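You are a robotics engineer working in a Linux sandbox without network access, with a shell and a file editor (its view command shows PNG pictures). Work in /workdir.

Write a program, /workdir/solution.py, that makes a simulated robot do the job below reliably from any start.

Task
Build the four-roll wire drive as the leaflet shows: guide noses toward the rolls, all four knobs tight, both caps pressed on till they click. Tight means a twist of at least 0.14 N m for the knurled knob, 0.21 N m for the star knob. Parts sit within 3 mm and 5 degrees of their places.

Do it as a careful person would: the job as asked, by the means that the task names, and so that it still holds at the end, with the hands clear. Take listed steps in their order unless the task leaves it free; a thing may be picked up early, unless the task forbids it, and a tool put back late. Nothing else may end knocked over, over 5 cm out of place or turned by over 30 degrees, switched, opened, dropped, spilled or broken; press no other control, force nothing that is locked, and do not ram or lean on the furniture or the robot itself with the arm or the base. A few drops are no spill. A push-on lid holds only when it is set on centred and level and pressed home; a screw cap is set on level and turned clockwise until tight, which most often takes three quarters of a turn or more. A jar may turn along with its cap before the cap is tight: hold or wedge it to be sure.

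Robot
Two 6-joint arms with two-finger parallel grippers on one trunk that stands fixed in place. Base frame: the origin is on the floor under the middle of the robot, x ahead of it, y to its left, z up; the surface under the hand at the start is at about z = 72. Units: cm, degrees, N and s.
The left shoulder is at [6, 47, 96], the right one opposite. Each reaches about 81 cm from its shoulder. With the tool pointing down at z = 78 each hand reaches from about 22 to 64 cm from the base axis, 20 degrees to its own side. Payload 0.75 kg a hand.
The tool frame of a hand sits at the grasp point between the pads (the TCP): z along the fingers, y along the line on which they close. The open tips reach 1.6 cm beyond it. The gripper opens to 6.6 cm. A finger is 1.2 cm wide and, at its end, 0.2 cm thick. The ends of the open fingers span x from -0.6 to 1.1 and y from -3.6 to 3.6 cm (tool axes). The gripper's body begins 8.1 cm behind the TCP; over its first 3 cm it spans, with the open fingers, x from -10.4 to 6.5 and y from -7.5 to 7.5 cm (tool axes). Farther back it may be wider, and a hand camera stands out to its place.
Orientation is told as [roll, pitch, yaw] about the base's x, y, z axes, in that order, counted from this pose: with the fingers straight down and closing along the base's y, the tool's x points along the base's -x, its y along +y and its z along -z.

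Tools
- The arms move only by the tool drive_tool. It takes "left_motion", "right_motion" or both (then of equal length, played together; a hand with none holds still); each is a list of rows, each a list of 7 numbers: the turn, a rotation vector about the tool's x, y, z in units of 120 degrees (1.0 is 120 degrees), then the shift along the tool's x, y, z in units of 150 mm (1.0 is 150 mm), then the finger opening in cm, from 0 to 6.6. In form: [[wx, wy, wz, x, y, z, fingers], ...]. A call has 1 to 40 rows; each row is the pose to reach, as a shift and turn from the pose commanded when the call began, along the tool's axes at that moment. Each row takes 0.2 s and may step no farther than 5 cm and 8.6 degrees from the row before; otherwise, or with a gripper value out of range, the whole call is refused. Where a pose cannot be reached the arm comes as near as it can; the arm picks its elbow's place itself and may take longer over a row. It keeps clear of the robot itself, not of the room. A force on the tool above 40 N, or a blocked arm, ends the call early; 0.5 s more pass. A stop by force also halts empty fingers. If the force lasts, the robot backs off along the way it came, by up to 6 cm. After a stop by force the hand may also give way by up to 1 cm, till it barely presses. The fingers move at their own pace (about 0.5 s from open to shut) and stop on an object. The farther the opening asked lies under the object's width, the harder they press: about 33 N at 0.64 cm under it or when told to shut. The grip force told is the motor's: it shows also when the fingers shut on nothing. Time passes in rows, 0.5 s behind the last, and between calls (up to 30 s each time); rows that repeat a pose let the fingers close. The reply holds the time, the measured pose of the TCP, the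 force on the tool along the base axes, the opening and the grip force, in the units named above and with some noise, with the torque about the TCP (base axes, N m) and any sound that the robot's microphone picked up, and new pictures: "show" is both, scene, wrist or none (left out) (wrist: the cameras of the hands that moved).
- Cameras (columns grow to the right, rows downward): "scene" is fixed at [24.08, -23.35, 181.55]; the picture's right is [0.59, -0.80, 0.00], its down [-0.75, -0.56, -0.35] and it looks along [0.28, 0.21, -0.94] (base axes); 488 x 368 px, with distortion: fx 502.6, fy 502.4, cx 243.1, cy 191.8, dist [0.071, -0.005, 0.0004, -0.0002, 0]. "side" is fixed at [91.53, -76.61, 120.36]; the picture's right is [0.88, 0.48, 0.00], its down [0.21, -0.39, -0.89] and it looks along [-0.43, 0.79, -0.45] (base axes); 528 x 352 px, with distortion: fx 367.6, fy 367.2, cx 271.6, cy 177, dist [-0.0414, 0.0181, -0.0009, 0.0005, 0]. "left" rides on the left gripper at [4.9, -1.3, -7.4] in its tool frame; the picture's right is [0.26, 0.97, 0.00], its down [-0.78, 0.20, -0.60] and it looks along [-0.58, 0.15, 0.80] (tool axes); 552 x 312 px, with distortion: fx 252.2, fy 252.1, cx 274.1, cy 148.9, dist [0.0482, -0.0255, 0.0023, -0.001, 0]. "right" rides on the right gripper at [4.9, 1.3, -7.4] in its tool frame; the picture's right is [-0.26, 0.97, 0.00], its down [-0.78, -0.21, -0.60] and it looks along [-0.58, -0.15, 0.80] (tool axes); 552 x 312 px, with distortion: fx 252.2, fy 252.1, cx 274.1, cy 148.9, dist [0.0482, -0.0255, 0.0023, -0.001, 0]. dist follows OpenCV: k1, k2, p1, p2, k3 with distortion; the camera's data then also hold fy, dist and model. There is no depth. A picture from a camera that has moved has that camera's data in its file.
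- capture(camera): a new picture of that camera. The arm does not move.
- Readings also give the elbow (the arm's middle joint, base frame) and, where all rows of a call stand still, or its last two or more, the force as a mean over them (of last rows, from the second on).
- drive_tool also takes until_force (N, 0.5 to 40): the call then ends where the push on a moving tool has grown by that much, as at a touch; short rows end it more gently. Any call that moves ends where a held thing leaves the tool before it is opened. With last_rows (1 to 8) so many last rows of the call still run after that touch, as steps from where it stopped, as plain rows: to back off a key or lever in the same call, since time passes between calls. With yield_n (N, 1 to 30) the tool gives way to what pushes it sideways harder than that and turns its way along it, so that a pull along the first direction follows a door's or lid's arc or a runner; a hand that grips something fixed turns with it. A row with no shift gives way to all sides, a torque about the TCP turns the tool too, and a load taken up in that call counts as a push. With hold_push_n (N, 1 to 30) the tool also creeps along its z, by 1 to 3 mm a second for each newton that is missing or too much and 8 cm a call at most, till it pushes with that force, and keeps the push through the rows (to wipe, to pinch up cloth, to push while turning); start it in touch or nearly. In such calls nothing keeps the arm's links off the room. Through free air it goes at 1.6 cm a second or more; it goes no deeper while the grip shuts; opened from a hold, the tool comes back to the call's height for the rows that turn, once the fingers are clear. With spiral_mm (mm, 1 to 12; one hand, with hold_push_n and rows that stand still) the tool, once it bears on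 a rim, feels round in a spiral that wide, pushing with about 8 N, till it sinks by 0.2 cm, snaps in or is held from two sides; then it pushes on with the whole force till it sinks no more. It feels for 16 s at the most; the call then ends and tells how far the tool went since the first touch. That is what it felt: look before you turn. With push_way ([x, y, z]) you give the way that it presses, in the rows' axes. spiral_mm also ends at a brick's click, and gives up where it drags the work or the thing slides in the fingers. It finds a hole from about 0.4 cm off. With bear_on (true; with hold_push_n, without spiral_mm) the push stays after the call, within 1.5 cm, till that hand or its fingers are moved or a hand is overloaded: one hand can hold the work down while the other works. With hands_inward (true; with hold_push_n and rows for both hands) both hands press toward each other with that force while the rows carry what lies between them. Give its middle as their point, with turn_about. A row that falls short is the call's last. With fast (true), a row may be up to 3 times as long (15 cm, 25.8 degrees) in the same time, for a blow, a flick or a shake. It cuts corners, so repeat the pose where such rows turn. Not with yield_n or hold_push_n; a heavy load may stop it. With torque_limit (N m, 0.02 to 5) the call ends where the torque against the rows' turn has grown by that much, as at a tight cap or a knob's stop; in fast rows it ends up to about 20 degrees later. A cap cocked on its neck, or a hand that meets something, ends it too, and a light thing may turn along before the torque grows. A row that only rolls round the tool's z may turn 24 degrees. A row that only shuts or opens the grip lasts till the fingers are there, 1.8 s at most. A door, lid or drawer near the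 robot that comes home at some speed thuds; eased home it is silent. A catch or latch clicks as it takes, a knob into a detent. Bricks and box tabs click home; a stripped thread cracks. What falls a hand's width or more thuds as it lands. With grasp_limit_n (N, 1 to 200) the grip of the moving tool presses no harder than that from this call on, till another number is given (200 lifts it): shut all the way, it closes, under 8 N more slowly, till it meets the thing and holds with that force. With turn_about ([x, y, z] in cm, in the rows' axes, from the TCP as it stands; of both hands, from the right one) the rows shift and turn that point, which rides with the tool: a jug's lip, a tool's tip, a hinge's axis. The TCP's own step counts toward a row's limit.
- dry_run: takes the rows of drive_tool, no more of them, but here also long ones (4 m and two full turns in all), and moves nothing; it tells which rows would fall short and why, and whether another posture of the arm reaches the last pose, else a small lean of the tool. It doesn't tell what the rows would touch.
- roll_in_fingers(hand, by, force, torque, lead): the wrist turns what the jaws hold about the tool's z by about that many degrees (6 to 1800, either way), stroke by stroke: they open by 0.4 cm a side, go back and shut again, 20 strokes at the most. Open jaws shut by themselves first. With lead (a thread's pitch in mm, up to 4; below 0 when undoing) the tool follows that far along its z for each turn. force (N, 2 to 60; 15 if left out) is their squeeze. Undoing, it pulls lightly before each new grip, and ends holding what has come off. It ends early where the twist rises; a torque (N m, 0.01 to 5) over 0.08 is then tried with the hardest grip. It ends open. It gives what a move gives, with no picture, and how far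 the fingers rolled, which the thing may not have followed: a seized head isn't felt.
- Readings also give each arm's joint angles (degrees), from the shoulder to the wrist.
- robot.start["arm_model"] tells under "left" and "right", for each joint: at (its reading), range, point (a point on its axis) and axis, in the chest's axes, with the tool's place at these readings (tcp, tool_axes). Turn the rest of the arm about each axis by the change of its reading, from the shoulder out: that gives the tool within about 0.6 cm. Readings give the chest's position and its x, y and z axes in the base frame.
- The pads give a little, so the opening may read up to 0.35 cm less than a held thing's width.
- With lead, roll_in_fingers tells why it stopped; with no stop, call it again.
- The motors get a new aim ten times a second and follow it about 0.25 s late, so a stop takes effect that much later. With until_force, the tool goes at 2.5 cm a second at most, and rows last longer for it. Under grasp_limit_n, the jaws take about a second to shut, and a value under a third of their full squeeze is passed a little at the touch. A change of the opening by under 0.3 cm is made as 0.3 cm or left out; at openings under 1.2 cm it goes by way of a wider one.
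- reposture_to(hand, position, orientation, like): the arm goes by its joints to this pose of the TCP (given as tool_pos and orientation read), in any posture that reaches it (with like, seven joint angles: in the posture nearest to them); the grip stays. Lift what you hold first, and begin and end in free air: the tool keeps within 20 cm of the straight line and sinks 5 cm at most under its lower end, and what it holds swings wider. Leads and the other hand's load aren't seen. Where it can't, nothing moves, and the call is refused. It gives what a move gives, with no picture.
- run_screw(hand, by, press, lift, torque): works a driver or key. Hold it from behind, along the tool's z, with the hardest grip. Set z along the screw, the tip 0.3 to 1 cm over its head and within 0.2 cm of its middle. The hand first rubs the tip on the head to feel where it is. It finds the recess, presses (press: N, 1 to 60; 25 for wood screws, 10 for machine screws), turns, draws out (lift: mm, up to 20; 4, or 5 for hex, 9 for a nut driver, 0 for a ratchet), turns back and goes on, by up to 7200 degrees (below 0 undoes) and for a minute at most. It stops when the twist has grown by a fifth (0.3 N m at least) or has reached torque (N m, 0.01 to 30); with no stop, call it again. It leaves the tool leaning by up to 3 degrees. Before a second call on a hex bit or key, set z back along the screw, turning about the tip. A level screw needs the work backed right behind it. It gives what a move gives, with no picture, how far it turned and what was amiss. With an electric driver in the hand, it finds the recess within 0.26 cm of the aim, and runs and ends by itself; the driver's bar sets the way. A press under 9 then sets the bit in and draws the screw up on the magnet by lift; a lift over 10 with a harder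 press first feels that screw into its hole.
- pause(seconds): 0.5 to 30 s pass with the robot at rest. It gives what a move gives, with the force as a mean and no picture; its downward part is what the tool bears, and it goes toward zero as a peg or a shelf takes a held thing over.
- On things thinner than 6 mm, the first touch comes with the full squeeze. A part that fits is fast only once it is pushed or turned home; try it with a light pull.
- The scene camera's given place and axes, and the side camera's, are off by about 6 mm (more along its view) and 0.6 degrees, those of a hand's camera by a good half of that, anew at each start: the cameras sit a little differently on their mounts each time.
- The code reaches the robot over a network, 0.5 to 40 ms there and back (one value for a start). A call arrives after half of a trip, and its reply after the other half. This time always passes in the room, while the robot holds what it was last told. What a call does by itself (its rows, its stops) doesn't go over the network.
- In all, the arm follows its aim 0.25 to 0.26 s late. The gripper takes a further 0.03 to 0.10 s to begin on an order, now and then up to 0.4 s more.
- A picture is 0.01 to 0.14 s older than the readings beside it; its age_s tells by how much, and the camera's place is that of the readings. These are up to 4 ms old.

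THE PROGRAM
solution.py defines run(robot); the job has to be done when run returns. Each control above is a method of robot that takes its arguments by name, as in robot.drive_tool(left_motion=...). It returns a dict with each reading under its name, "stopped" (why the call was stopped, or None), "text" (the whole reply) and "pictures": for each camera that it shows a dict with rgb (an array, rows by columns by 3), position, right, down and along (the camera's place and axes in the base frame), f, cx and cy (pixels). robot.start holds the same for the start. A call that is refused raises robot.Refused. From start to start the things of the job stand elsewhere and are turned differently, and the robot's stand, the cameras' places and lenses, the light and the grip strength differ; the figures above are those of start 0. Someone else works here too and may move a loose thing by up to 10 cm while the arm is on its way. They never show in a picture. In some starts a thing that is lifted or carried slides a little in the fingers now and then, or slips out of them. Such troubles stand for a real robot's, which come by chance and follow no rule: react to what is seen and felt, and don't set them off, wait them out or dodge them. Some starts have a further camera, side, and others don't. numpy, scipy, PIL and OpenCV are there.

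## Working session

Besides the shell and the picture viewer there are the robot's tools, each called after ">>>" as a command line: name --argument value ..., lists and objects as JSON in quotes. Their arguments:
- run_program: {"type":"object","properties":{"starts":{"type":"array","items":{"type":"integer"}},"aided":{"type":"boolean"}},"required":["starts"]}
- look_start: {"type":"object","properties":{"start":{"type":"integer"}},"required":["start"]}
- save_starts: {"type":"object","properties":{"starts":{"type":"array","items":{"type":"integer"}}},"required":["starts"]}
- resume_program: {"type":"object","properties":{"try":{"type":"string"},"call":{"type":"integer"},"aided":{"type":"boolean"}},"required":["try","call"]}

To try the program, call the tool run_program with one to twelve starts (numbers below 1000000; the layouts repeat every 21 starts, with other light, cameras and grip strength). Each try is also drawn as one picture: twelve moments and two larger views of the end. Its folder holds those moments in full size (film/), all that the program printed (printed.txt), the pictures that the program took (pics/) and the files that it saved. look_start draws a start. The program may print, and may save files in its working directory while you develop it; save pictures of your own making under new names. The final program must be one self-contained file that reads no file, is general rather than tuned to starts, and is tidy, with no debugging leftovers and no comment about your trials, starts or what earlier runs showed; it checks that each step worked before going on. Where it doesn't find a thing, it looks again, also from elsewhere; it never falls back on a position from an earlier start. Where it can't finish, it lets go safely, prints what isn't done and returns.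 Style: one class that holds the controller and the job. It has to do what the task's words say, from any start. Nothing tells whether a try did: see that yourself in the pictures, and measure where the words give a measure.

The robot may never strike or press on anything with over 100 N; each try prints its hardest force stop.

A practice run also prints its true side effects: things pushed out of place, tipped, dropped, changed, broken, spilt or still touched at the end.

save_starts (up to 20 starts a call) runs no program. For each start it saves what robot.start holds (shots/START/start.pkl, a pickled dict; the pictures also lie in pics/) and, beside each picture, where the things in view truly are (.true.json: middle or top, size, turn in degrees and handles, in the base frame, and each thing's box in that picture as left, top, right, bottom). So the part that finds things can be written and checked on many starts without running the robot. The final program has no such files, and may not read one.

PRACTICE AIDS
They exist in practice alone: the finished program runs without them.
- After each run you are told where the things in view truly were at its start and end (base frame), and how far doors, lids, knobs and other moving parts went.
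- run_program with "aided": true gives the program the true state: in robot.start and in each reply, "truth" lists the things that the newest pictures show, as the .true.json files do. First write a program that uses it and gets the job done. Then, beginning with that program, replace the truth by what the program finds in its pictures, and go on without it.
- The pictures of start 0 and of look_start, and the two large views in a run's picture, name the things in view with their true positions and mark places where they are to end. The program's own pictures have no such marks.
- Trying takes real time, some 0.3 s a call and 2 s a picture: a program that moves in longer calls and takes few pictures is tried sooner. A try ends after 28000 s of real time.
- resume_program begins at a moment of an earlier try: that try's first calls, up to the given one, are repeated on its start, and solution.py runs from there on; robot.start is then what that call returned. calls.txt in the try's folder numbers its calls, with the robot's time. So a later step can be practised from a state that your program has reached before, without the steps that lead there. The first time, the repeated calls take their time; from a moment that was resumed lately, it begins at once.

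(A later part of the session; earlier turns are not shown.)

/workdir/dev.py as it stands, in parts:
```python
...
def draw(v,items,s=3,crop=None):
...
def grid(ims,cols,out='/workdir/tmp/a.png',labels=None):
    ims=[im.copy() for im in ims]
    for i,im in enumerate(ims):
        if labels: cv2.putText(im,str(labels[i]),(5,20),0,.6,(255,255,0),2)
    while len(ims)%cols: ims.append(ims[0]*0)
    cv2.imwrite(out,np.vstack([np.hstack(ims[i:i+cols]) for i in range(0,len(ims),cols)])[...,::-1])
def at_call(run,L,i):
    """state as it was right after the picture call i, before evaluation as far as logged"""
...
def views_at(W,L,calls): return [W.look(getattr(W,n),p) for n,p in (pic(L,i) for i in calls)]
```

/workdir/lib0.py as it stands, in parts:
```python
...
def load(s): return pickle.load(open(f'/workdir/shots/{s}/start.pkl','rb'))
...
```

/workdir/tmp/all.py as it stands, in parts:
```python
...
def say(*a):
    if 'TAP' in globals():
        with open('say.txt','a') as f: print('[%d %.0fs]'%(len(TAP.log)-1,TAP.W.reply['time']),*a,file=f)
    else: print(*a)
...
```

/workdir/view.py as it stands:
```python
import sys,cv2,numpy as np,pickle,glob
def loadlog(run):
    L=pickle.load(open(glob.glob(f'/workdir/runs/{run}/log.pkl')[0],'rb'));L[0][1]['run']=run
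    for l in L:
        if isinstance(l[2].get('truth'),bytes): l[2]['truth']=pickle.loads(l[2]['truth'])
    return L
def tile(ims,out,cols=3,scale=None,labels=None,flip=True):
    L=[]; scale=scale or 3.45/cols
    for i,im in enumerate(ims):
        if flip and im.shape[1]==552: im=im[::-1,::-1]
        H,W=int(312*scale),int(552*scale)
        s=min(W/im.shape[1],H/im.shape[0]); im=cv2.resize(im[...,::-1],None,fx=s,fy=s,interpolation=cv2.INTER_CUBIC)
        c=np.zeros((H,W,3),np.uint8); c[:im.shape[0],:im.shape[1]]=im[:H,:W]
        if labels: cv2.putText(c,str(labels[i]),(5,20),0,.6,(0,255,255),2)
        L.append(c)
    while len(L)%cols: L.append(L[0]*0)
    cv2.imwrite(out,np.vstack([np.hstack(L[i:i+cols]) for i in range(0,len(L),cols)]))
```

>>> run_program --starts '[1,3,5,8,15,16,17,19,20]' --aided true

```text
start 1: the program ran to its end; ended at 447 s after 138 calls; force stops 0; side effects: none; picture: runs/025_start1/film.png
truly, at the start (base frame, cm): motor pinion middle [41.4, 8.5, 72.5], turned -122.0 degrees; inlet wire guide middle [47.3, 25.6, 73.3], turned -117.0 degrees; middle wire guide middle [60.6, 30.2, 73.3], turned -117.0 degrees; outlet wire guide middle [66.7, 23.1, 73.3], turned -84.0 degrees; drive gear middle [49.9, 10.0, 72.5], turned -122.0 degrees; drive roll middle [43.2, 18.1, 72.6], turned -63.0 degrees; pressure arm middle [47.0, -19.7, 73.5], turned -68.0 degrees; pressure roll middle [35.5, -19.2, 72.6], turned -80.0 degrees; drive gear middle [62.7, 13.2, 72.5], turned -70.0 degrees; drive roll middle [54.3, 19.3, 72.6], turned -70.0 degrees; pressure arm middle [64.7, -21.9, 73.5], turned -74.0 degrees; pressure roll middle [44.2, -29.6, 72.6], turned -91.0 degrees; knurled knob middle [62.6, 21.3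, 72.7], turned -111.0 degrees; star knob middle [55.2, -23.8, 73.0], turned -91.0 degrees; axle cap middle [58.3, -38.9, 72.7], turned -80.0 degrees; knurled knob middle [46.9, 32.0, 72.7], turned -106.0 degrees
truly, at the end (base frame, cm): motor pinion middle [41.4, 8.5, 72.5], turned -122.0 degrees; inlet wire guide middle [50.7, 28.2, 72.6], turned -102.0 degrees; middle wire guide middle [54.3, 37.5, 73.1], turned -103.0 degrees; outlet wire guide middle [60.5, 21.2, 72.6], turned -90.0 degrees; drive gear middle [50.2, 9.3, 72.5], turned -123.0 degrees; drive roll middle [43.2, 18.1, 72.6], turned -63.0 degrees; pressure arm middle [45.9, -20.1, 73.5], turned -76.0 degrees; pressure roll middle [35.5, -19.2, 72.6], turned -80.0 degrees; drive gear middle [62.7, 13.2, 72.5], turned -70.0 degrees; drive roll middle [57.1, 11.7, 72.6], turned -64.0 degrees; pressure arm middle [64.7, -21.9, 73.5], turned -74.0 degrees; pressure roll middle [44.2, -29.6, 72.6], turned -91.0 degrees; knurled knob middle [58.0, 19.3, 72.7], turned -177.0 degrees; star knob middle [55.0, -23.7, 73.0], turned -91.0 degrees; axle cap middle [71.9, -45.1, 72.7], turned -86.0 degrees; knurled knob middle [47.7, 31.6, 73.3], turned -120.0 degrees
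== mark 138 end t 447.4

start 3: the program ran to its end; ended at 446 s after 142 calls; force stops 0; side effects: none; picture: runs/025_start3/film.png
truly, at the start (base frame, cm): motor pinion middle [33.6, 13.1, 72.5], turned -66.0 degrees; inlet wire guide middle [49.9, 37.9, 73.3], turned -117.0 degrees; middle wire guide middle [42.7, 24.8, 73.3], turned -73.0 degrees; outlet wire guide middle [72.9, 36.4, 73.3], turned -86.0 degrees; drive gear middle [51.5, 19.4, 72.5], turned -76.0 degrees; drive roll middle [37.4, 23.6, 72.6], turned -124.0 degrees; pressure arm middle [49.4, -10.5, 73.5], turned -99.0 degrees; pressure roll middle [38.6, -8.6, 72.6], turned -89.0 degrees; drive gear middle [59.7, 20.1, 72.5], turned -68.0 degrees; drive roll middle [51.6, 29.0, 72.6], turned -82.0 degrees; pressure arm middle [60.6, -11.2, 73.5], turned -81.0 degrees; pressure roll middle [55.2, -19.1, 72.6], turned -105.0 degrees; knurled knob middle [65.1, 33.2, 72.7], turned -121.0 degrees; star knob middle [64.2, -18.9, 73.0], turned -79.0 degrees; axle cap middle [62.8, -24.4, 72.7], turned -103.0 degrees; knurled knob middle [46.4, 45.1, 72.7], turned -95.0 degrees
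truly, at the end (base frame, cm): motor pinion middle [29.8, 17.3, 72.5], turned -62.0 degrees; inlet wire guide middle [55.0, 47.3, 73.3], turned 61.0 degrees; middle wire guide middle [43.4, 21.9, 73.1], turned -72.0 degrees; outlet wire guide middle [73.0, 36.5, 73.3], turned -86.0 degrees; drive gear middle [51.5, 19.4, 72.5], turned -76.0 degrees; drive roll middle [37.4, 23.6, 72.6], turned -124.0 degrees; pressure arm middle [47.3, -10.7, 73.5], turned -151.0 degrees; pressure roll middle [38.6, -8.6, 72.6], turned -89.0 degrees; drive gear middle [59.7, 20.1, 72.5], turned -68.0 degrees; drive roll middle [47.0, 31.1, 72.6], turned -81.0 degrees; pressure arm middle [60.6, -11.2, 73.5], turned -81.0 degrees; pressure roll middle [55.2, -19.1, 72.6], turned -105.0 degrees; knurled knob middle [65.0, 34.1, 72.7], turned -118.0 degrees; star knob middle [64.4, -18.7, 73.0], turned -79.0 degrees; axle cap middle [62.6, -24.4, 72.7], turned -102.0 degrees; knurled knob middle [44.1, 55.4, 72.7], turned 124.0 degrees
== mark 142 end t 446.4

start 5: the program ran to its end; ended at 459 s after 146 calls; force stops 0; side effects: none; picture: runs/025_start5/film.png
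truly, at the start (base frame, cm): motor pinion middle [39.7, 0.8, 72.5], turned -80.0 degrees; inlet wire guide middle [53.4, 18.0, 73.3], turned -125.0 degrees; middle wire guide middle [52.4, 24.9, 73.3], turned -96.0 degrees; outlet wire guide middle [64.0, 27.6, 73.3], turned -108.0 degrees; drive gear middle [49.3, 11.6, 72.5], turned -76.0 degrees; drive roll middle [41.3, 10.2, 72.6], turned -79.0 degrees; pressure arm middle [46.0, -18.9, 73.5], turned -65.0 degrees; pressure roll middle [44.8, -31.9, 72.6], turned -73.0 degrees; drive gear middle [63.8, 11.9, 72.5], turned -109.0 degrees; drive roll middle [45.2, 20.2, 72.6], turned -84.0 degrees; pressure arm middle [57.6, -21.0, 73.5], turned -79.0 degrees; pressure roll middle [53.0, -27.2, 72.6], turned -104.0 degrees; knurled knob middle [59.6, 19.1, 72.7], turned -123.0 degrees; star knob middle [66.5, -25.3, 73.0], turned -92.0 degrees; axle cap middle [51.6, -39.9, 72.7], turned -92.0 degrees; knurled knob middle [69.2, 32.1, 72.7], turned -76.0 degrees
truly, at the end (base frame, cm): motor pinion middle [39.7, 0.8, 72.5], turned -80.0 degrees; inlet wire guide middle [59.9, 27.6, 73.3], turned 61.0 degrees; middle wire guide middle [51.7, 20.1, 73.1], turned -179.0 degrees; outlet wire guide middle [64.2, 27.7, 73.3], turned -108.0 degrees; drive gear middle [49.3, 11.6, 72.5], turned -76.0 degrees; drive roll middle [41.5, 10.1, 72.6], turned -79.0 degrees; pressure arm middle [46.0, -18.9, 73.5], turned -65.0 degrees; pressure roll middle [44.8, -31.9, 72.6], turned -73.0 degrees; drive gear middle [63.8, 11.9, 72.5], turned -109.0 degrees; drive roll middle [45.2, 20.2, 72.6], turned -84.0 degrees; pressure arm middle [57.5, -21.0, 73.5], turned -79.0 degrees; pressure roll middle [52.3, -27.5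, 72.6], turned -104.0 degrees; knurled knob middle [61.7, 17.9, 72.7], turned -122.0 degrees; star knob middle [66.4, -25.3, 73.0], turned -92.0 degrees; axle cap middle [47.5, -35.4, 72.7], turned -123.0 degrees; knurled knob middle [69.0, 32.3, 72.7], turned -76.0 degrees
== mark 146 end t 458.8

start 8: the program ran to its end; ended at 424 s after 137 calls; force stops 0; side effects: none; picture: runs/025_start8/film.png
truly, at the start (base frame, cm): motor pinion middle [36.7, 10.7, 72.5], turned -79.0 degrees; inlet wire guide middle [60.7, 31.3, 73.3], turned -85.0 degrees; middle wire guide middle [65.4, 16.5, 73.3], turned -63.0 degrees; outlet wire guide middle [65.6, 30.4, 73.3], turned -86.0 degrees; drive gear middle [42.7, 4.9, 72.5], turned -87.0 degrees; drive roll middle [37.0, 17.8, 72.6], turned -112.0 degrees; pressure arm middle [36.9, -7.7, 73.5], turned -106.0 degrees; pressure roll middle [47.1, -26.7, 72.6], turned -106.0 degrees; drive gear middle [56.7, 10.2, 72.5], turned -106.0 degrees; drive roll middle [45.5, 17.6, 72.6], turned -63.0 degrees; pressure arm middle [60.5, -23.3, 73.5], turned -93.0 degrees; pressure roll middle [54.8, -29.9, 72.6], turned -92.0 degrees; knurled knob middle [55.3, 16.5, 72.7], turned -53.0 degrees; star knob middle [62.9, -28.9, 73.0], turned -84.0 degrees; axle cap middle [61.6, -34.6, 72.7], turned -104.0 degrees; knurled knob middle [71.4, 28.8, 72.7], turned -52.0 degrees
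truly, at the end (base frame, cm): motor pinion middle [36.9, 11.0, 72.5], turned -86.0 degrees; inlet wire guide middle [52.9, 26.4, 72.6], turned 41.0 degrees; middle wire guide middle [57.8, 22.5, 72.6], turned 123.0 degrees; outlet wire guide middle [60.2, 29.4, 73.3], turned -142.0 degrees; drive gear middle [42.7, 4.9, 72.5], turned -87.0 degrees; drive roll middle [37.0, 17.8, 72.6], turned -112.0 degrees; pressure arm middle [36.9, -7.7, 73.5], turned -106.0 degrees; pressure roll middle [47.1, -26.7, 72.6], turned -106.0 degrees; drive gear middle [56.7, 10.2, 72.5], turned -106.0 degrees; drive roll middle [41.5, 19.9, 72.6], turned -63.0 degrees; pressure arm middle [60.1, -22.3, 73.5], turned -87.0 degrees; pressure roll middle [54.8, -29.9, 72.6], turned -92.0 degrees; knurled knob middle [55.3, 16.4, 72.7], turned -53.0 degrees; star knob middle [62.7, -28.7, 73.0], turned -84.0 degrees; axle cap middle [61.4, -34.2, 72.7], turned -103.0 degrees; knurled knob middle [71.3, 28.9, 72.7], turned -51.0 degrees
== mark 137 end t 423.9

start 15: the program ran to its end; ended at 486 s after 149 calls; force stops 0; side effects: none; picture: runs/025_start15/film.png
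truly, at the start (base frame, cm): motor pinion middle [42.8, 14.2, 72.5], turned -55.0 degrees; inlet wire guide middle [41.6, 33.7, 73.3], turned -96.0 degrees; middle wire guide middle [49.1, 32.8, 73.3], turned -80.0 degrees; outlet wire guide middle [54.6, 42.5, 73.3], turned -95.0 degrees; drive gear middle [54.0, 19.2, 72.5], turned -79.0 degrees; drive roll middle [41.8, 26.4, 72.6], turned -68.0 degrees; pressure arm middle [48.9, -9.5, 73.5], turned -64.0 degrees; pressure roll middle [39.6, -17.5, 72.6], turned -93.0 degrees; drive gear middle [61.8, 20.1, 72.5], turned -101.0 degrees; drive roll middle [55.0, 31.1, 72.6], turned -104.0 degrees; pressure arm middle [67.8, -11.6, 73.5], turned -85.0 degrees; pressure roll middle [51.0, -19.8, 72.6], turned -92.0 degrees; knurled knob middle [62.5, 31.9, 72.7], turned -93.0 degrees; star knob middle [65.5, -18.4, 73.0], turned -76.0 degrees; axle cap middle [44.4, -22.6, 72.7], turned -70.0 degrees; knurled knob middle [49.1, 48.1, 72.7], turned -116.0 degrees
truly, at the end (base frame, cm): motor pinion middle [42.8, 14.2, 72.5], turned -55.0 degrees; inlet wire guide middle [40.0, 48.6, 72.6], turned -107.0 degrees; middle wire guide middle [47.8, 21.9, 72.6], turned -120.0 degrees; outlet wire guide middle [54.3, 38.1, 73.3], turned 86.0 degrees; drive gear middle [54.0, 19.2, 72.5], turned -79.0 degrees; drive roll middle [41.8, 26.4, 72.6], turned -68.0 degrees; pressure arm middle [42.0, -10.0, 73.5], turned -65.0 degrees; pressure roll middle [39.6, -17.5, 72.6], turned -93.0 degrees; drive gear middle [61.8, 20.1, 72.5], turned -101.0 degrees; drive roll middle [53.5, 31.9, 72.6], turned -96.0 degrees; pressure arm middle [67.8, -11.6, 73.5], turned -85.0 degrees; pressure roll middle [48.4, -20.9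, 72.6], turned -92.0 degrees; knurled knob middle [62.5, 31.9, 72.7], turned -94.0 degrees; star knob middle [65.3, -18.3, 73.0], turned -75.0 degrees; axle cap middle [44.0, -20.6, 72.9], turned -104.0 degrees; knurled knob middle [42.1, 46.8, 73.2], turned 105.0 degrees
== mark 149 end t 486.3

start 16: the program ran to its end; ended at 410 s after 135 calls; force stops 0; side effects: none; picture: runs/025_start16/film.png
truly, at the start (base frame, cm): motor pinion middle [38.9, 7.0, 72.5], turned -121.0 degrees; inlet wire guide middle [40.1, 23.2, 73.3], turned -124.0 degrees; middle wire guide middle [53.0, 23.6, 73.3], turned -90.0 degrees; outlet wire guide middle [63.8, 26.2, 73.3], turned -122.0 degrees; drive gear middle [53.7, 15.8, 72.5], turned -97.0 degrees; drive roll middle [47.4, 9.2, 72.6], turned -72.0 degrees; pressure arm middle [47.4, -18.8, 73.5], turned -99.0 degrees; pressure roll middle [48.4, -28.0, 72.6], turned -117.0 degrees; drive gear middle [62.2, 14.9, 72.5], turned -87.0 degrees; drive roll middle [47.4, 16.1, 72.6], turned -101.0 degrees; pressure arm middle [60.8, -19.7, 73.5], turned -96.0 degrees; pressure roll middle [56.3, -29.1, 72.6], turned -103.0 degrees; knurled knob middle [65.9, 21.2, 72.7], turned -74.0 degrees; star knob middle [62.3, -28.3, 73.0], turned -103.0 degrees; axle cap middle [42.0, -36.2, 72.7], turned -60.0 degrees; knurled knob middle [48.4, 35.0, 72.7], turned -108.0 degrees
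truly, at the end (base frame, cm): motor pinion middle [38.9, 7.0, 72.5], turned -121.0 degrees; inlet wire guide middle [49.3, 31.3, 73.7], turned 60.0 degrees; middle wire guide middle [49.7, 22.8, 72.6], turned -102.0 degrees; outlet wire guide middle [57.3, 29.0, 72.6], turned -108.0 degrees; drive gear middle [53.8, 15.4, 72.5], turned -99.0 degrees; drive roll middle [47.4, 9.2, 72.6], turned -72.0 degrees; pressure arm middle [47.4, -18.8, 73.5], turned -99.0 degrees; pressure roll middle [37.3, -32.0, 72.6], turned -24.0 degrees; drive gear middle [62.2, 14.9, 72.5], turned -87.0 degrees; drive roll middle [47.6, 16.1, 72.6], turned -101.0 degrees; pressure arm middle [60.5, -19.8, 73.5], turned -96.0 degrees; pressure roll middle [56.3, -29.1, 72.6], turned -103.0 degrees; knurled knob middle [65.9, 21.2, 72.7], turned -74.0 degrees; star knob middle [62.1, -28.1, 73.0], turned -103.0 degrees; axle cap middle [40.0, -24.8, 72.7], turned 94.0 degrees; knurled knob middle [48.5, 35.1, 72.7], turned -107.0 degrees
== mark 135 end t 410.5

start 17: the program ran to its end; ended at 458 s after 144 calls; force stops 0; side effects: none; picture: runs/025_start17/film.png
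truly, at the start (base frame, cm): motor pinion middle [44.1, 13.0, 72.5], turned -87.0 degrees; inlet wire guide middle [46.4, 18.8, 73.3], turned -88.0 degrees; middle wire guide middle [45.1, 27.4, 73.3], turned -98.0 degrees; outlet wire guide middle [61.3, 28.4, 73.3], turned -66.0 degrees; drive gear middle [43.2, 1.1, 72.5], turned -111.0 degrees; drive roll middle [41.7, 19.5, 72.6], turned -86.0 degrees; pressure arm middle [49.1, -19.8, 73.5], turned -120.0 degrees; pressure roll middle [38.9, -22.3, 72.6], turned -115.0 degrees; drive gear middle [57.0, 12.1, 72.5], turned -88.0 degrees; drive roll middle [55.3, 19.0, 72.6], turned -93.0 degrees; pressure arm middle [60.1, -18.4, 73.5], turned -87.0 degrees; pressure roll middle [56.0, -27.8, 72.6], turned -119.0 degrees; knurled knob middle [63.1, 18.8, 72.7], turned -123.0 degrees; star knob middle [64.4, -24.2, 73.0], turned -91.0 degrees; axle cap middle [47.0, -28.9, 72.7], turned -86.0 degrees; knurled knob middle [51.7, 35.1, 72.7], turned -60.0 degrees
truly, at the end (base frame, cm): motor pinion middle [44.1, 13.0, 72.5], turned -87.0 degrees; inlet wire guide middle [46.7, 11.5, 73.3], turned 91.0 degrees; middle wire guide middle [45.2, 23.7, 73.1], turned -2.0 degrees; outlet wire guide middle [61.1, 28.1, 73.2], turned -67.0 degrees; drive gear middle [43.2, 1.1, 72.5], turned -111.0 degrees; drive roll middle [41.7, 19.5, 72.6], turned -86.0 degrees; pressure arm middle [49.1, -19.8, 73.5], turned -120.0 degrees; pressure roll middle [38.9, -22.3, 72.6], turned -115.0 degrees; drive gear middle [57.0, 12.1, 72.5], turned -88.0 degrees; drive roll middle [54.8, 19.2, 72.6], turned -93.0 degrees; pressure arm middle [59.9, -20.3, 73.5], turned -144.0 degrees; pressure roll middle [64.6, -19.4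, 72.6], turned 13.0 degrees; knurled knob middle [64.2, 18.5, 72.7], turned -121.0 degrees; star knob middle [65.3, -24.8, 73.0], turned -116.0 degrees; axle cap middle [39.9, -36.9, 72.7], turned 34.0 degrees; knurled knob middle [51.1, 35.1, 72.7], turned -58.0 degrees
== mark 144 end t 457.8

start 19: the program ran to its end; ended at 430 s after 139 calls; force stops 0; side effects: none; picture: runs/025_start19/film.png
truly, at the start (base frame, cm): motor pinion middle [42.2, 9.0, 72.5], turned -81.0 degrees; inlet wire guide middle [44.1, 19.9, 73.3], turned -107.0 degrees; middle wire guide middle [59.1, 32.2, 73.3], turned -112.0 degrees; outlet wire guide middle [68.5, 17.8, 73.3], turned -73.0 degrees; drive gear middle [50.9, 14.1, 72.5], turned -104.0 degrees; drive roll middle [35.3, 7.9, 72.6], turned -125.0 degrees; pressure arm middle [44.6, -19.0, 73.5], turned -81.0 degrees; pressure roll middle [40.1, -26.0, 72.6], turned -64.0 degrees; drive gear middle [62.1, 12.3, 72.5], turned -85.0 degrees; drive roll middle [56.7, 21.7, 72.6], turned -88.0 degrees; pressure arm middle [59.2, -20.4, 73.5], turned -82.0 degrees; pressure roll middle [48.8, -27.6, 72.6], turned -99.0 degrees; knurled knob middle [63.9, 18.2, 72.7], turned -72.0 degrees; star knob middle [54.9, -26.6, 73.0], turned -90.0 degrees; axle cap middle [47.3, -36.7, 72.7], turned -108.0 degrees; knurled knob middle [62.3, 25.3, 72.7], turned -97.0 degrees
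truly, at the end (base frame, cm): motor pinion middle [42.2, 9.0, 72.5], turned -81.0 degrees; inlet wire guide middle [42.2, 13.0, 73.7], turned 10.0 degrees; middle wire guide middle [53.5, 23.4, 73.1], turned -171.0 degrees; outlet wire guide middle [68.5, 17.8, 73.3], turned -73.0 degrees; drive gear middle [50.9, 14.1, 72.5], turned -104.0 degrees; drive roll middle [35.3, 7.9, 72.6], turned -125.0 degrees; pressure arm middle [44.6, -19.0, 73.5], turned -81.0 degrees; pressure roll middle [40.1, -26.0, 72.6], turned -64.0 degrees; drive gear middle [62.1, 12.3, 72.5], turned -85.0 degrees; drive roll middle [56.8, 21.8, 72.6], turned -88.0 degrees; pressure arm middle [59.3, -20.2, 73.5], turned -83.0 degrees; pressure roll middle [48.4, -27.2, 72.6], turned -98.0 degrees; knurled knob middle [63.9, 17.2, 72.7], turned -71.0 degrees; star knob middle [53.0, -28.7, 73.0], turned -40.0 degrees; axle cap middle [42.3, -29.0, 72.9], turned 172.0 degrees; knurled knob middle [61.7, 26.0, 72.7], turned -96.0 degrees
== mark 139 end t 429.8

start 20: the program ran to its end; ended at 466 s after 146 calls; force stops 0; side effects: none; picture: runs/025_start20/film.png
truly, at the start (base frame, cm): motor pinion middle [34.1, 4.6, 72.5], turned -86.0 degrees; inlet wire guide middle [43.8, 25.4, 73.3], turned -78.0 degrees; middle wire guide middle [51.3, 28.3, 73.3], turned -53.0 degrees; outlet wire guide middle [54.5, 19.3, 73.3], turned -57.0 degrees; drive gear middle [43.8, 9.2, 72.5], turned -93.0 degrees; drive roll middle [36.1, 10.6, 72.6], turned -82.0 degrees; pressure arm middle [49.4, -18.9, 73.5], turned -94.0 degrees; pressure roll middle [36.7, -24.0, 72.6], turned -65.0 degrees; drive gear middle [55.5, 11.1, 72.5], turned -126.0 degrees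; drive roll middle [47.5, 18.4, 72.6], turned -56.0 degrees; pressure arm middle [69.3, -19.8, 73.5], turned -84.0 degrees; pressure roll middle [53.3, -28.6, 72.6], turned -63.0 degrees; knurled knob middle [59.3, 21.6, 72.7], turned -71.0 degrees; star knob middle [68.7, -29.8, 73.0], turned -64.0 degrees; axle cap middle [59.0, -28.2, 72.7], turned -125.0 degrees; knurled knob middle [55.4, 32.7, 72.7], turned -103.0 degrees
truly, at the end (base frame, cm): motor pinion middle [34.1, 4.7, 72.5], turned -86.0 degrees; inlet wire guide middle [42.3, 34.6, 73.3], turned -81.0 degrees; middle wire guide middle [51.8, 27.8, 73.3], turned -50.0 degrees; outlet wire guide middle [57.2, 15.6, 73.7], turned 125.0 degrees; drive gear middle [43.8, 9.2, 72.5], turned -93.0 degrees; drive roll middle [36.4, 10.7, 72.6], turned -82.0 degrees; pressure arm middle [46.7, -17.6, 73.5], turned -108.0 degrees; pressure roll middle [36.7, -24.0, 72.6], turned -65.0 degrees; drive gear middle [55.5, 11.1, 72.5], turned -126.0 degrees; drive roll middle [47.5, 18.4, 72.6], turned -56.0 degrees; pressure arm middle [69.3, -19.8, 73.5], turned -84.0 degrees; pressure roll middle [53.3, -28.6, 72.6], turned -63.0 degrees; knurled knob middle [59.4, 21.8, 72.7], turned -73.0 degrees; star knob middle [68.5, -29.5, 73.0], turned -63.0 degrees; axle cap middle [59.0, -28.1, 72.7], turned -125.0 degrees; knurled knob middle [55.4, 32.7, 72.7], turned -103.0 degrees
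== mark 146 end t 466.1
```

```bash
cd /workdir && for d in runs/025_*; do echo -n "$d: "; grep -E "FALL|SETBACK|STOPPED" $d/say.txt | sed -E "s/ [0-9]+s\] FALL//; s/\[ *[0-9.]+ +-?[0-9.]+ +[0-9.]+\]//; s/\{'name'.*'centre': \[[-0-9.]+, [-0-9.]+, ([0-9.]+)\].*'tilt': ([0-9]+).*/\2 z\1/" | tr '\n' ' ' | tr -s ' '; echo; done; cat runs/025_*/say.txt | grep nose | awk '{print $NF}' | tr '\n' ' '
```

```text
runs/025_start1: [34 inlet 90 z72.6 [45 middle 90 z73.1 [57 outlet 90 z72.6 [71 cap 0 z72.7 [83 knurl 90 z73.3 [86 292s] SETBACK knurl it is not where it was seen [100 star 0 z73.0 [113 arm 0 z73.5 [125 drive 180 z72.6 [136 gear 0 z72.5 
runs/025_start15: [40 inlet 0 z73.3 [51 middle 90 z72.6 [62 outlet 180 z73.3 [75 cap 87 z72.9 [88 knurl 90 z73.2 [100 knurl 0 z72.7 [112 star 0 z73.0 [123 arm 0 z73.5 [135 drive 0 z72.6 [147 press 0 z72.6 
runs/025_start16: [31 inlet 90 z73.7 [44 middle 90 z72.6 [55 outlet 90 z72.6 [67 cap 180 z72.7 [76 253s] SETBACK knurl the fingers did not get down beside it [84 267s] SETBACK knurl the fingers did not get down beside it [97 star 0 z73.0 [108 arm 0 z73.5 [121 drive 0 z72.6 [133 press 0 z72.6 
runs/025_start17: [33 inlet 180 z73.3 [44 middle 90 z73.1 [55 outlet 46 z73.2 [67 cap 180 z72.7 [80 knurl 0 z72.7 [91 knurl 0 z72.7 [105 star 0 z73.0 [116 arm 0 z73.5 [130 drive 0 z72.6 [142 press 180 z72.6 
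runs/025_start19: [37 inlet 90 z73.7 [50 middle 90 z73.1 [64 cap 86 z72.9 [78 knurl 0 z72.7 [89 knurl 0 z72.7 [102 star 0 z73.0 [113 arm 0 z73.5 [125 drive 0 z72.6 [137 press 0 z72.6 
runs/025_start20: [35 inlet 0 z73.3 [46 middle 0 z73.3 [57 outlet 90 z73.7 [71 cap 0 z72.7 [83 knurl 0 z72.7 [94 knurl 0 z72.7 [106 star 0 z73.0 [117 arm 0 z73.5 [129 drive 0 z72.6 [143 pinion 0 z72.5 
runs/025_start3: [37 inlet 180 z73.3 [48 middle 90 z73.1 [60 outlet 0 z73.3 [73 cap 0 z72.7 [85 knurl 180 z72.7 [97 knurl 0 z72.7 [109 star 0 z73.0 [117 372s] SETBACK arm it slipped out of the fingers [129 drive 0 z72.6 [140 pinion 0 z72.5 
runs/025_start5: [33 inlet 180 z73.3 [44 middle 90 z73.1 [55 outlet 0 z73.3 [68 cap 180 z72.7 [82 knurl 0 z72.7 [95 knurl 0 z72.7 [108 star 0 z73.0 [120 arm 0 z73.5 [132 drive 0 z72.6 [144 press 0 z72.6 
runs/025_start8: [32 inlet 0 z73.3 [44 middle 90 z72.6 [55 outlet 180 z73.3 [67 cap 0 z72.7 [79 knurl 0 z72.7 [91 knurl 0 z72.7 [103 star 0 z73.0 [114 arm 0 z73.5 [126 drive 0 z72.6 [135 419s] STOPPED stopped in row 6 (left hand): the held thing left the tool; the commanded pose is now the measured one [] [135 421s] SETBACK pinion it slipped out of the fingers 
2.50 2.50 2.50 2.50 2.50 2.50 2.50 2.39 2.42 2.50 -1.23 2.50 2.50 -1.30 2.50 2.50 2.50 
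```

```bash
cd /workdir && cat > t75.py <<'E'
import dev,glob,os,sys,pickle
from dev import *
dev.say=lambda *a:None
cases=[]
for d in sorted(glob.glob('runs/02[45]_start*')):
    run=os.path.basename(d);L=loadlog(run)
    falls=[(int(l.split()[0][1:]),l.split()[3],eval(l[l.index('{'):])) for l in open(d+'/say.txt') if 'FALL' in l and '{' in l]
    closes=[int(l.split()[0][1:]) for l in open(d+'/say.txt') if 'CLOSE' in l]
    for k,(i,name,t) in enumerate(falls):
        nxt=falls[k+1][0] if k+1<len(falls) else 1e9
        calls=[i]+[c for c in closes if i<c<nxt];views=[]
        for c in calls:
            W=at_call(run,L,c);v=views_at(W,L,[c])[0];v.tool=v.tool;views.append(v)
        last=[eval(l[l.index('{'):]) for l in open(d+'/say.txt') if 'CLOSE' in l and int(l.split()[0][1:])==calls[-1]]
        W.robot=None
        cases.append(dict(run=run,name=name,t=last[0] if last else t,t0=t,views=views,W=vars(W),calls=calls))
pickle.dump(cases,open('tmp/falls.pkl','wb'))
print(len(cases))
for i,c in enumerate(cases):
    if c['t']['centre']!=c['t0']['centre']: print(i,c['run'],c['name'],c['t0']['centre'],c['t']['centre'],c['t0']['tilt'],c['t']['tilt'])
E
python t75.py && cat > t76.py <<'E'
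import dev,sys,pickle
from dev import *
cases=pickle.load(open('tmp/falls.pkl','rb'));ims=[];lab=[]
for i,c in enumerate(cases):
    if c['name'] in sys.argv[1].split(',') and (c['t']['tilt']>5 or len(sys.argv)>2 and i in map(int,sys.argv[2].split(','))):
        for v in c['views'][1:]:
            ims.append(draw(v,[],3,(np.array(c['t']['centre']),100)));lab.append(f"{i} {c['name']} {c['t']['tilt']} z{c['t']['centre'][2]}")
grid(ims,8,labels=lab);print(len(ims))
E
python t76.py middle,cap,knurl 1,3,4
```

```text
93
25 025_start15 arm [48.9, -9.4, 73.5] [42.0, -10.0, 73.5] 0 0
40
```

View /workdir/tmp/a.png

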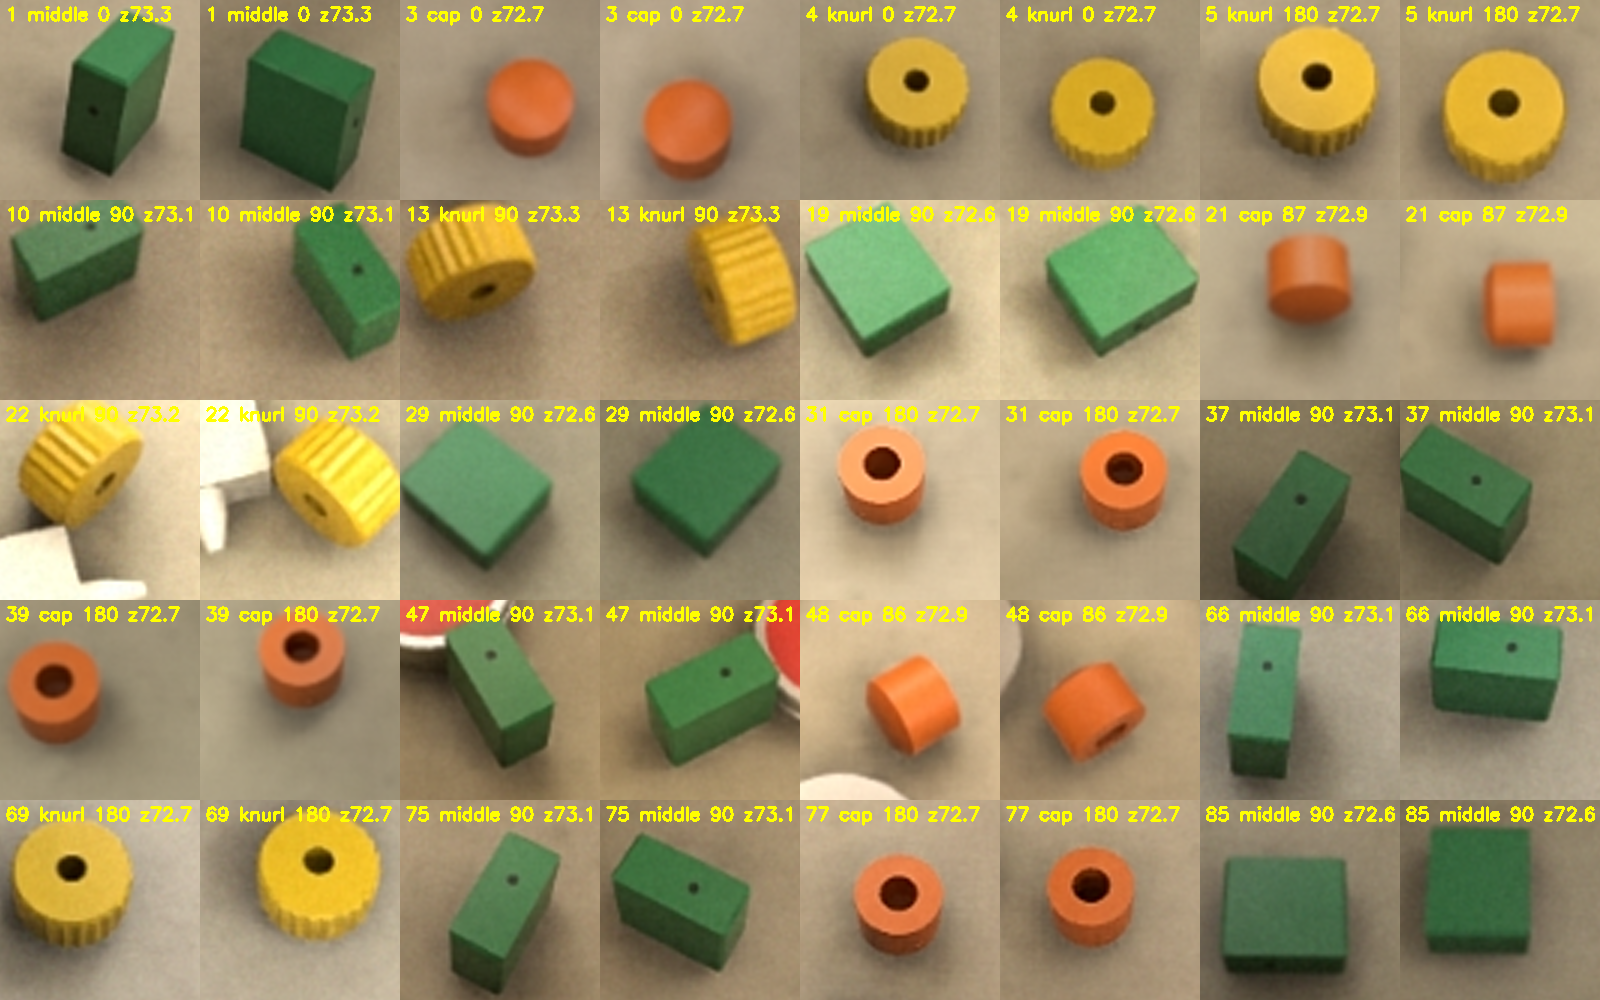

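```bash
cd /workdir && python - <<'E'
import pickle
from dev import *
cases=pickle.load(open('tmp/falls.pkl','rb'));print([(i,c['name'],c['t']['tilt']) for i,c in enumerate(cases) if c['name'] in('drive','press','gear','pinion')])
E
sed -i "s/(np.array(c\['t'\]\['centre'\]),100)/(np.array(c['t']['centre']),int(os.environ.get('R',100)))/; s/^import dev/import os,dev/" t76.py; R=130 python t76.py inlet,outlet,drive,press 25,26,27
```

```text
[(8, 'pinion', 0), (16, 'drive', 180), (17, 'gear', 0), (26, 'drive', 0), (27, 'press', 0), (34, 'drive', 0), (35, 'press', 0), (44, 'drive', 0), (45, 'press', 180), (53, 'drive', 0), (54, 'press', 0), (63, 'drive', 0), (64, 'pinion', 0), (72, 'drive', 0), (73, 'pinion', 0), (82, 'drive', 0), (83, 'press', 0), (92, 'drive', 0)]
36
```

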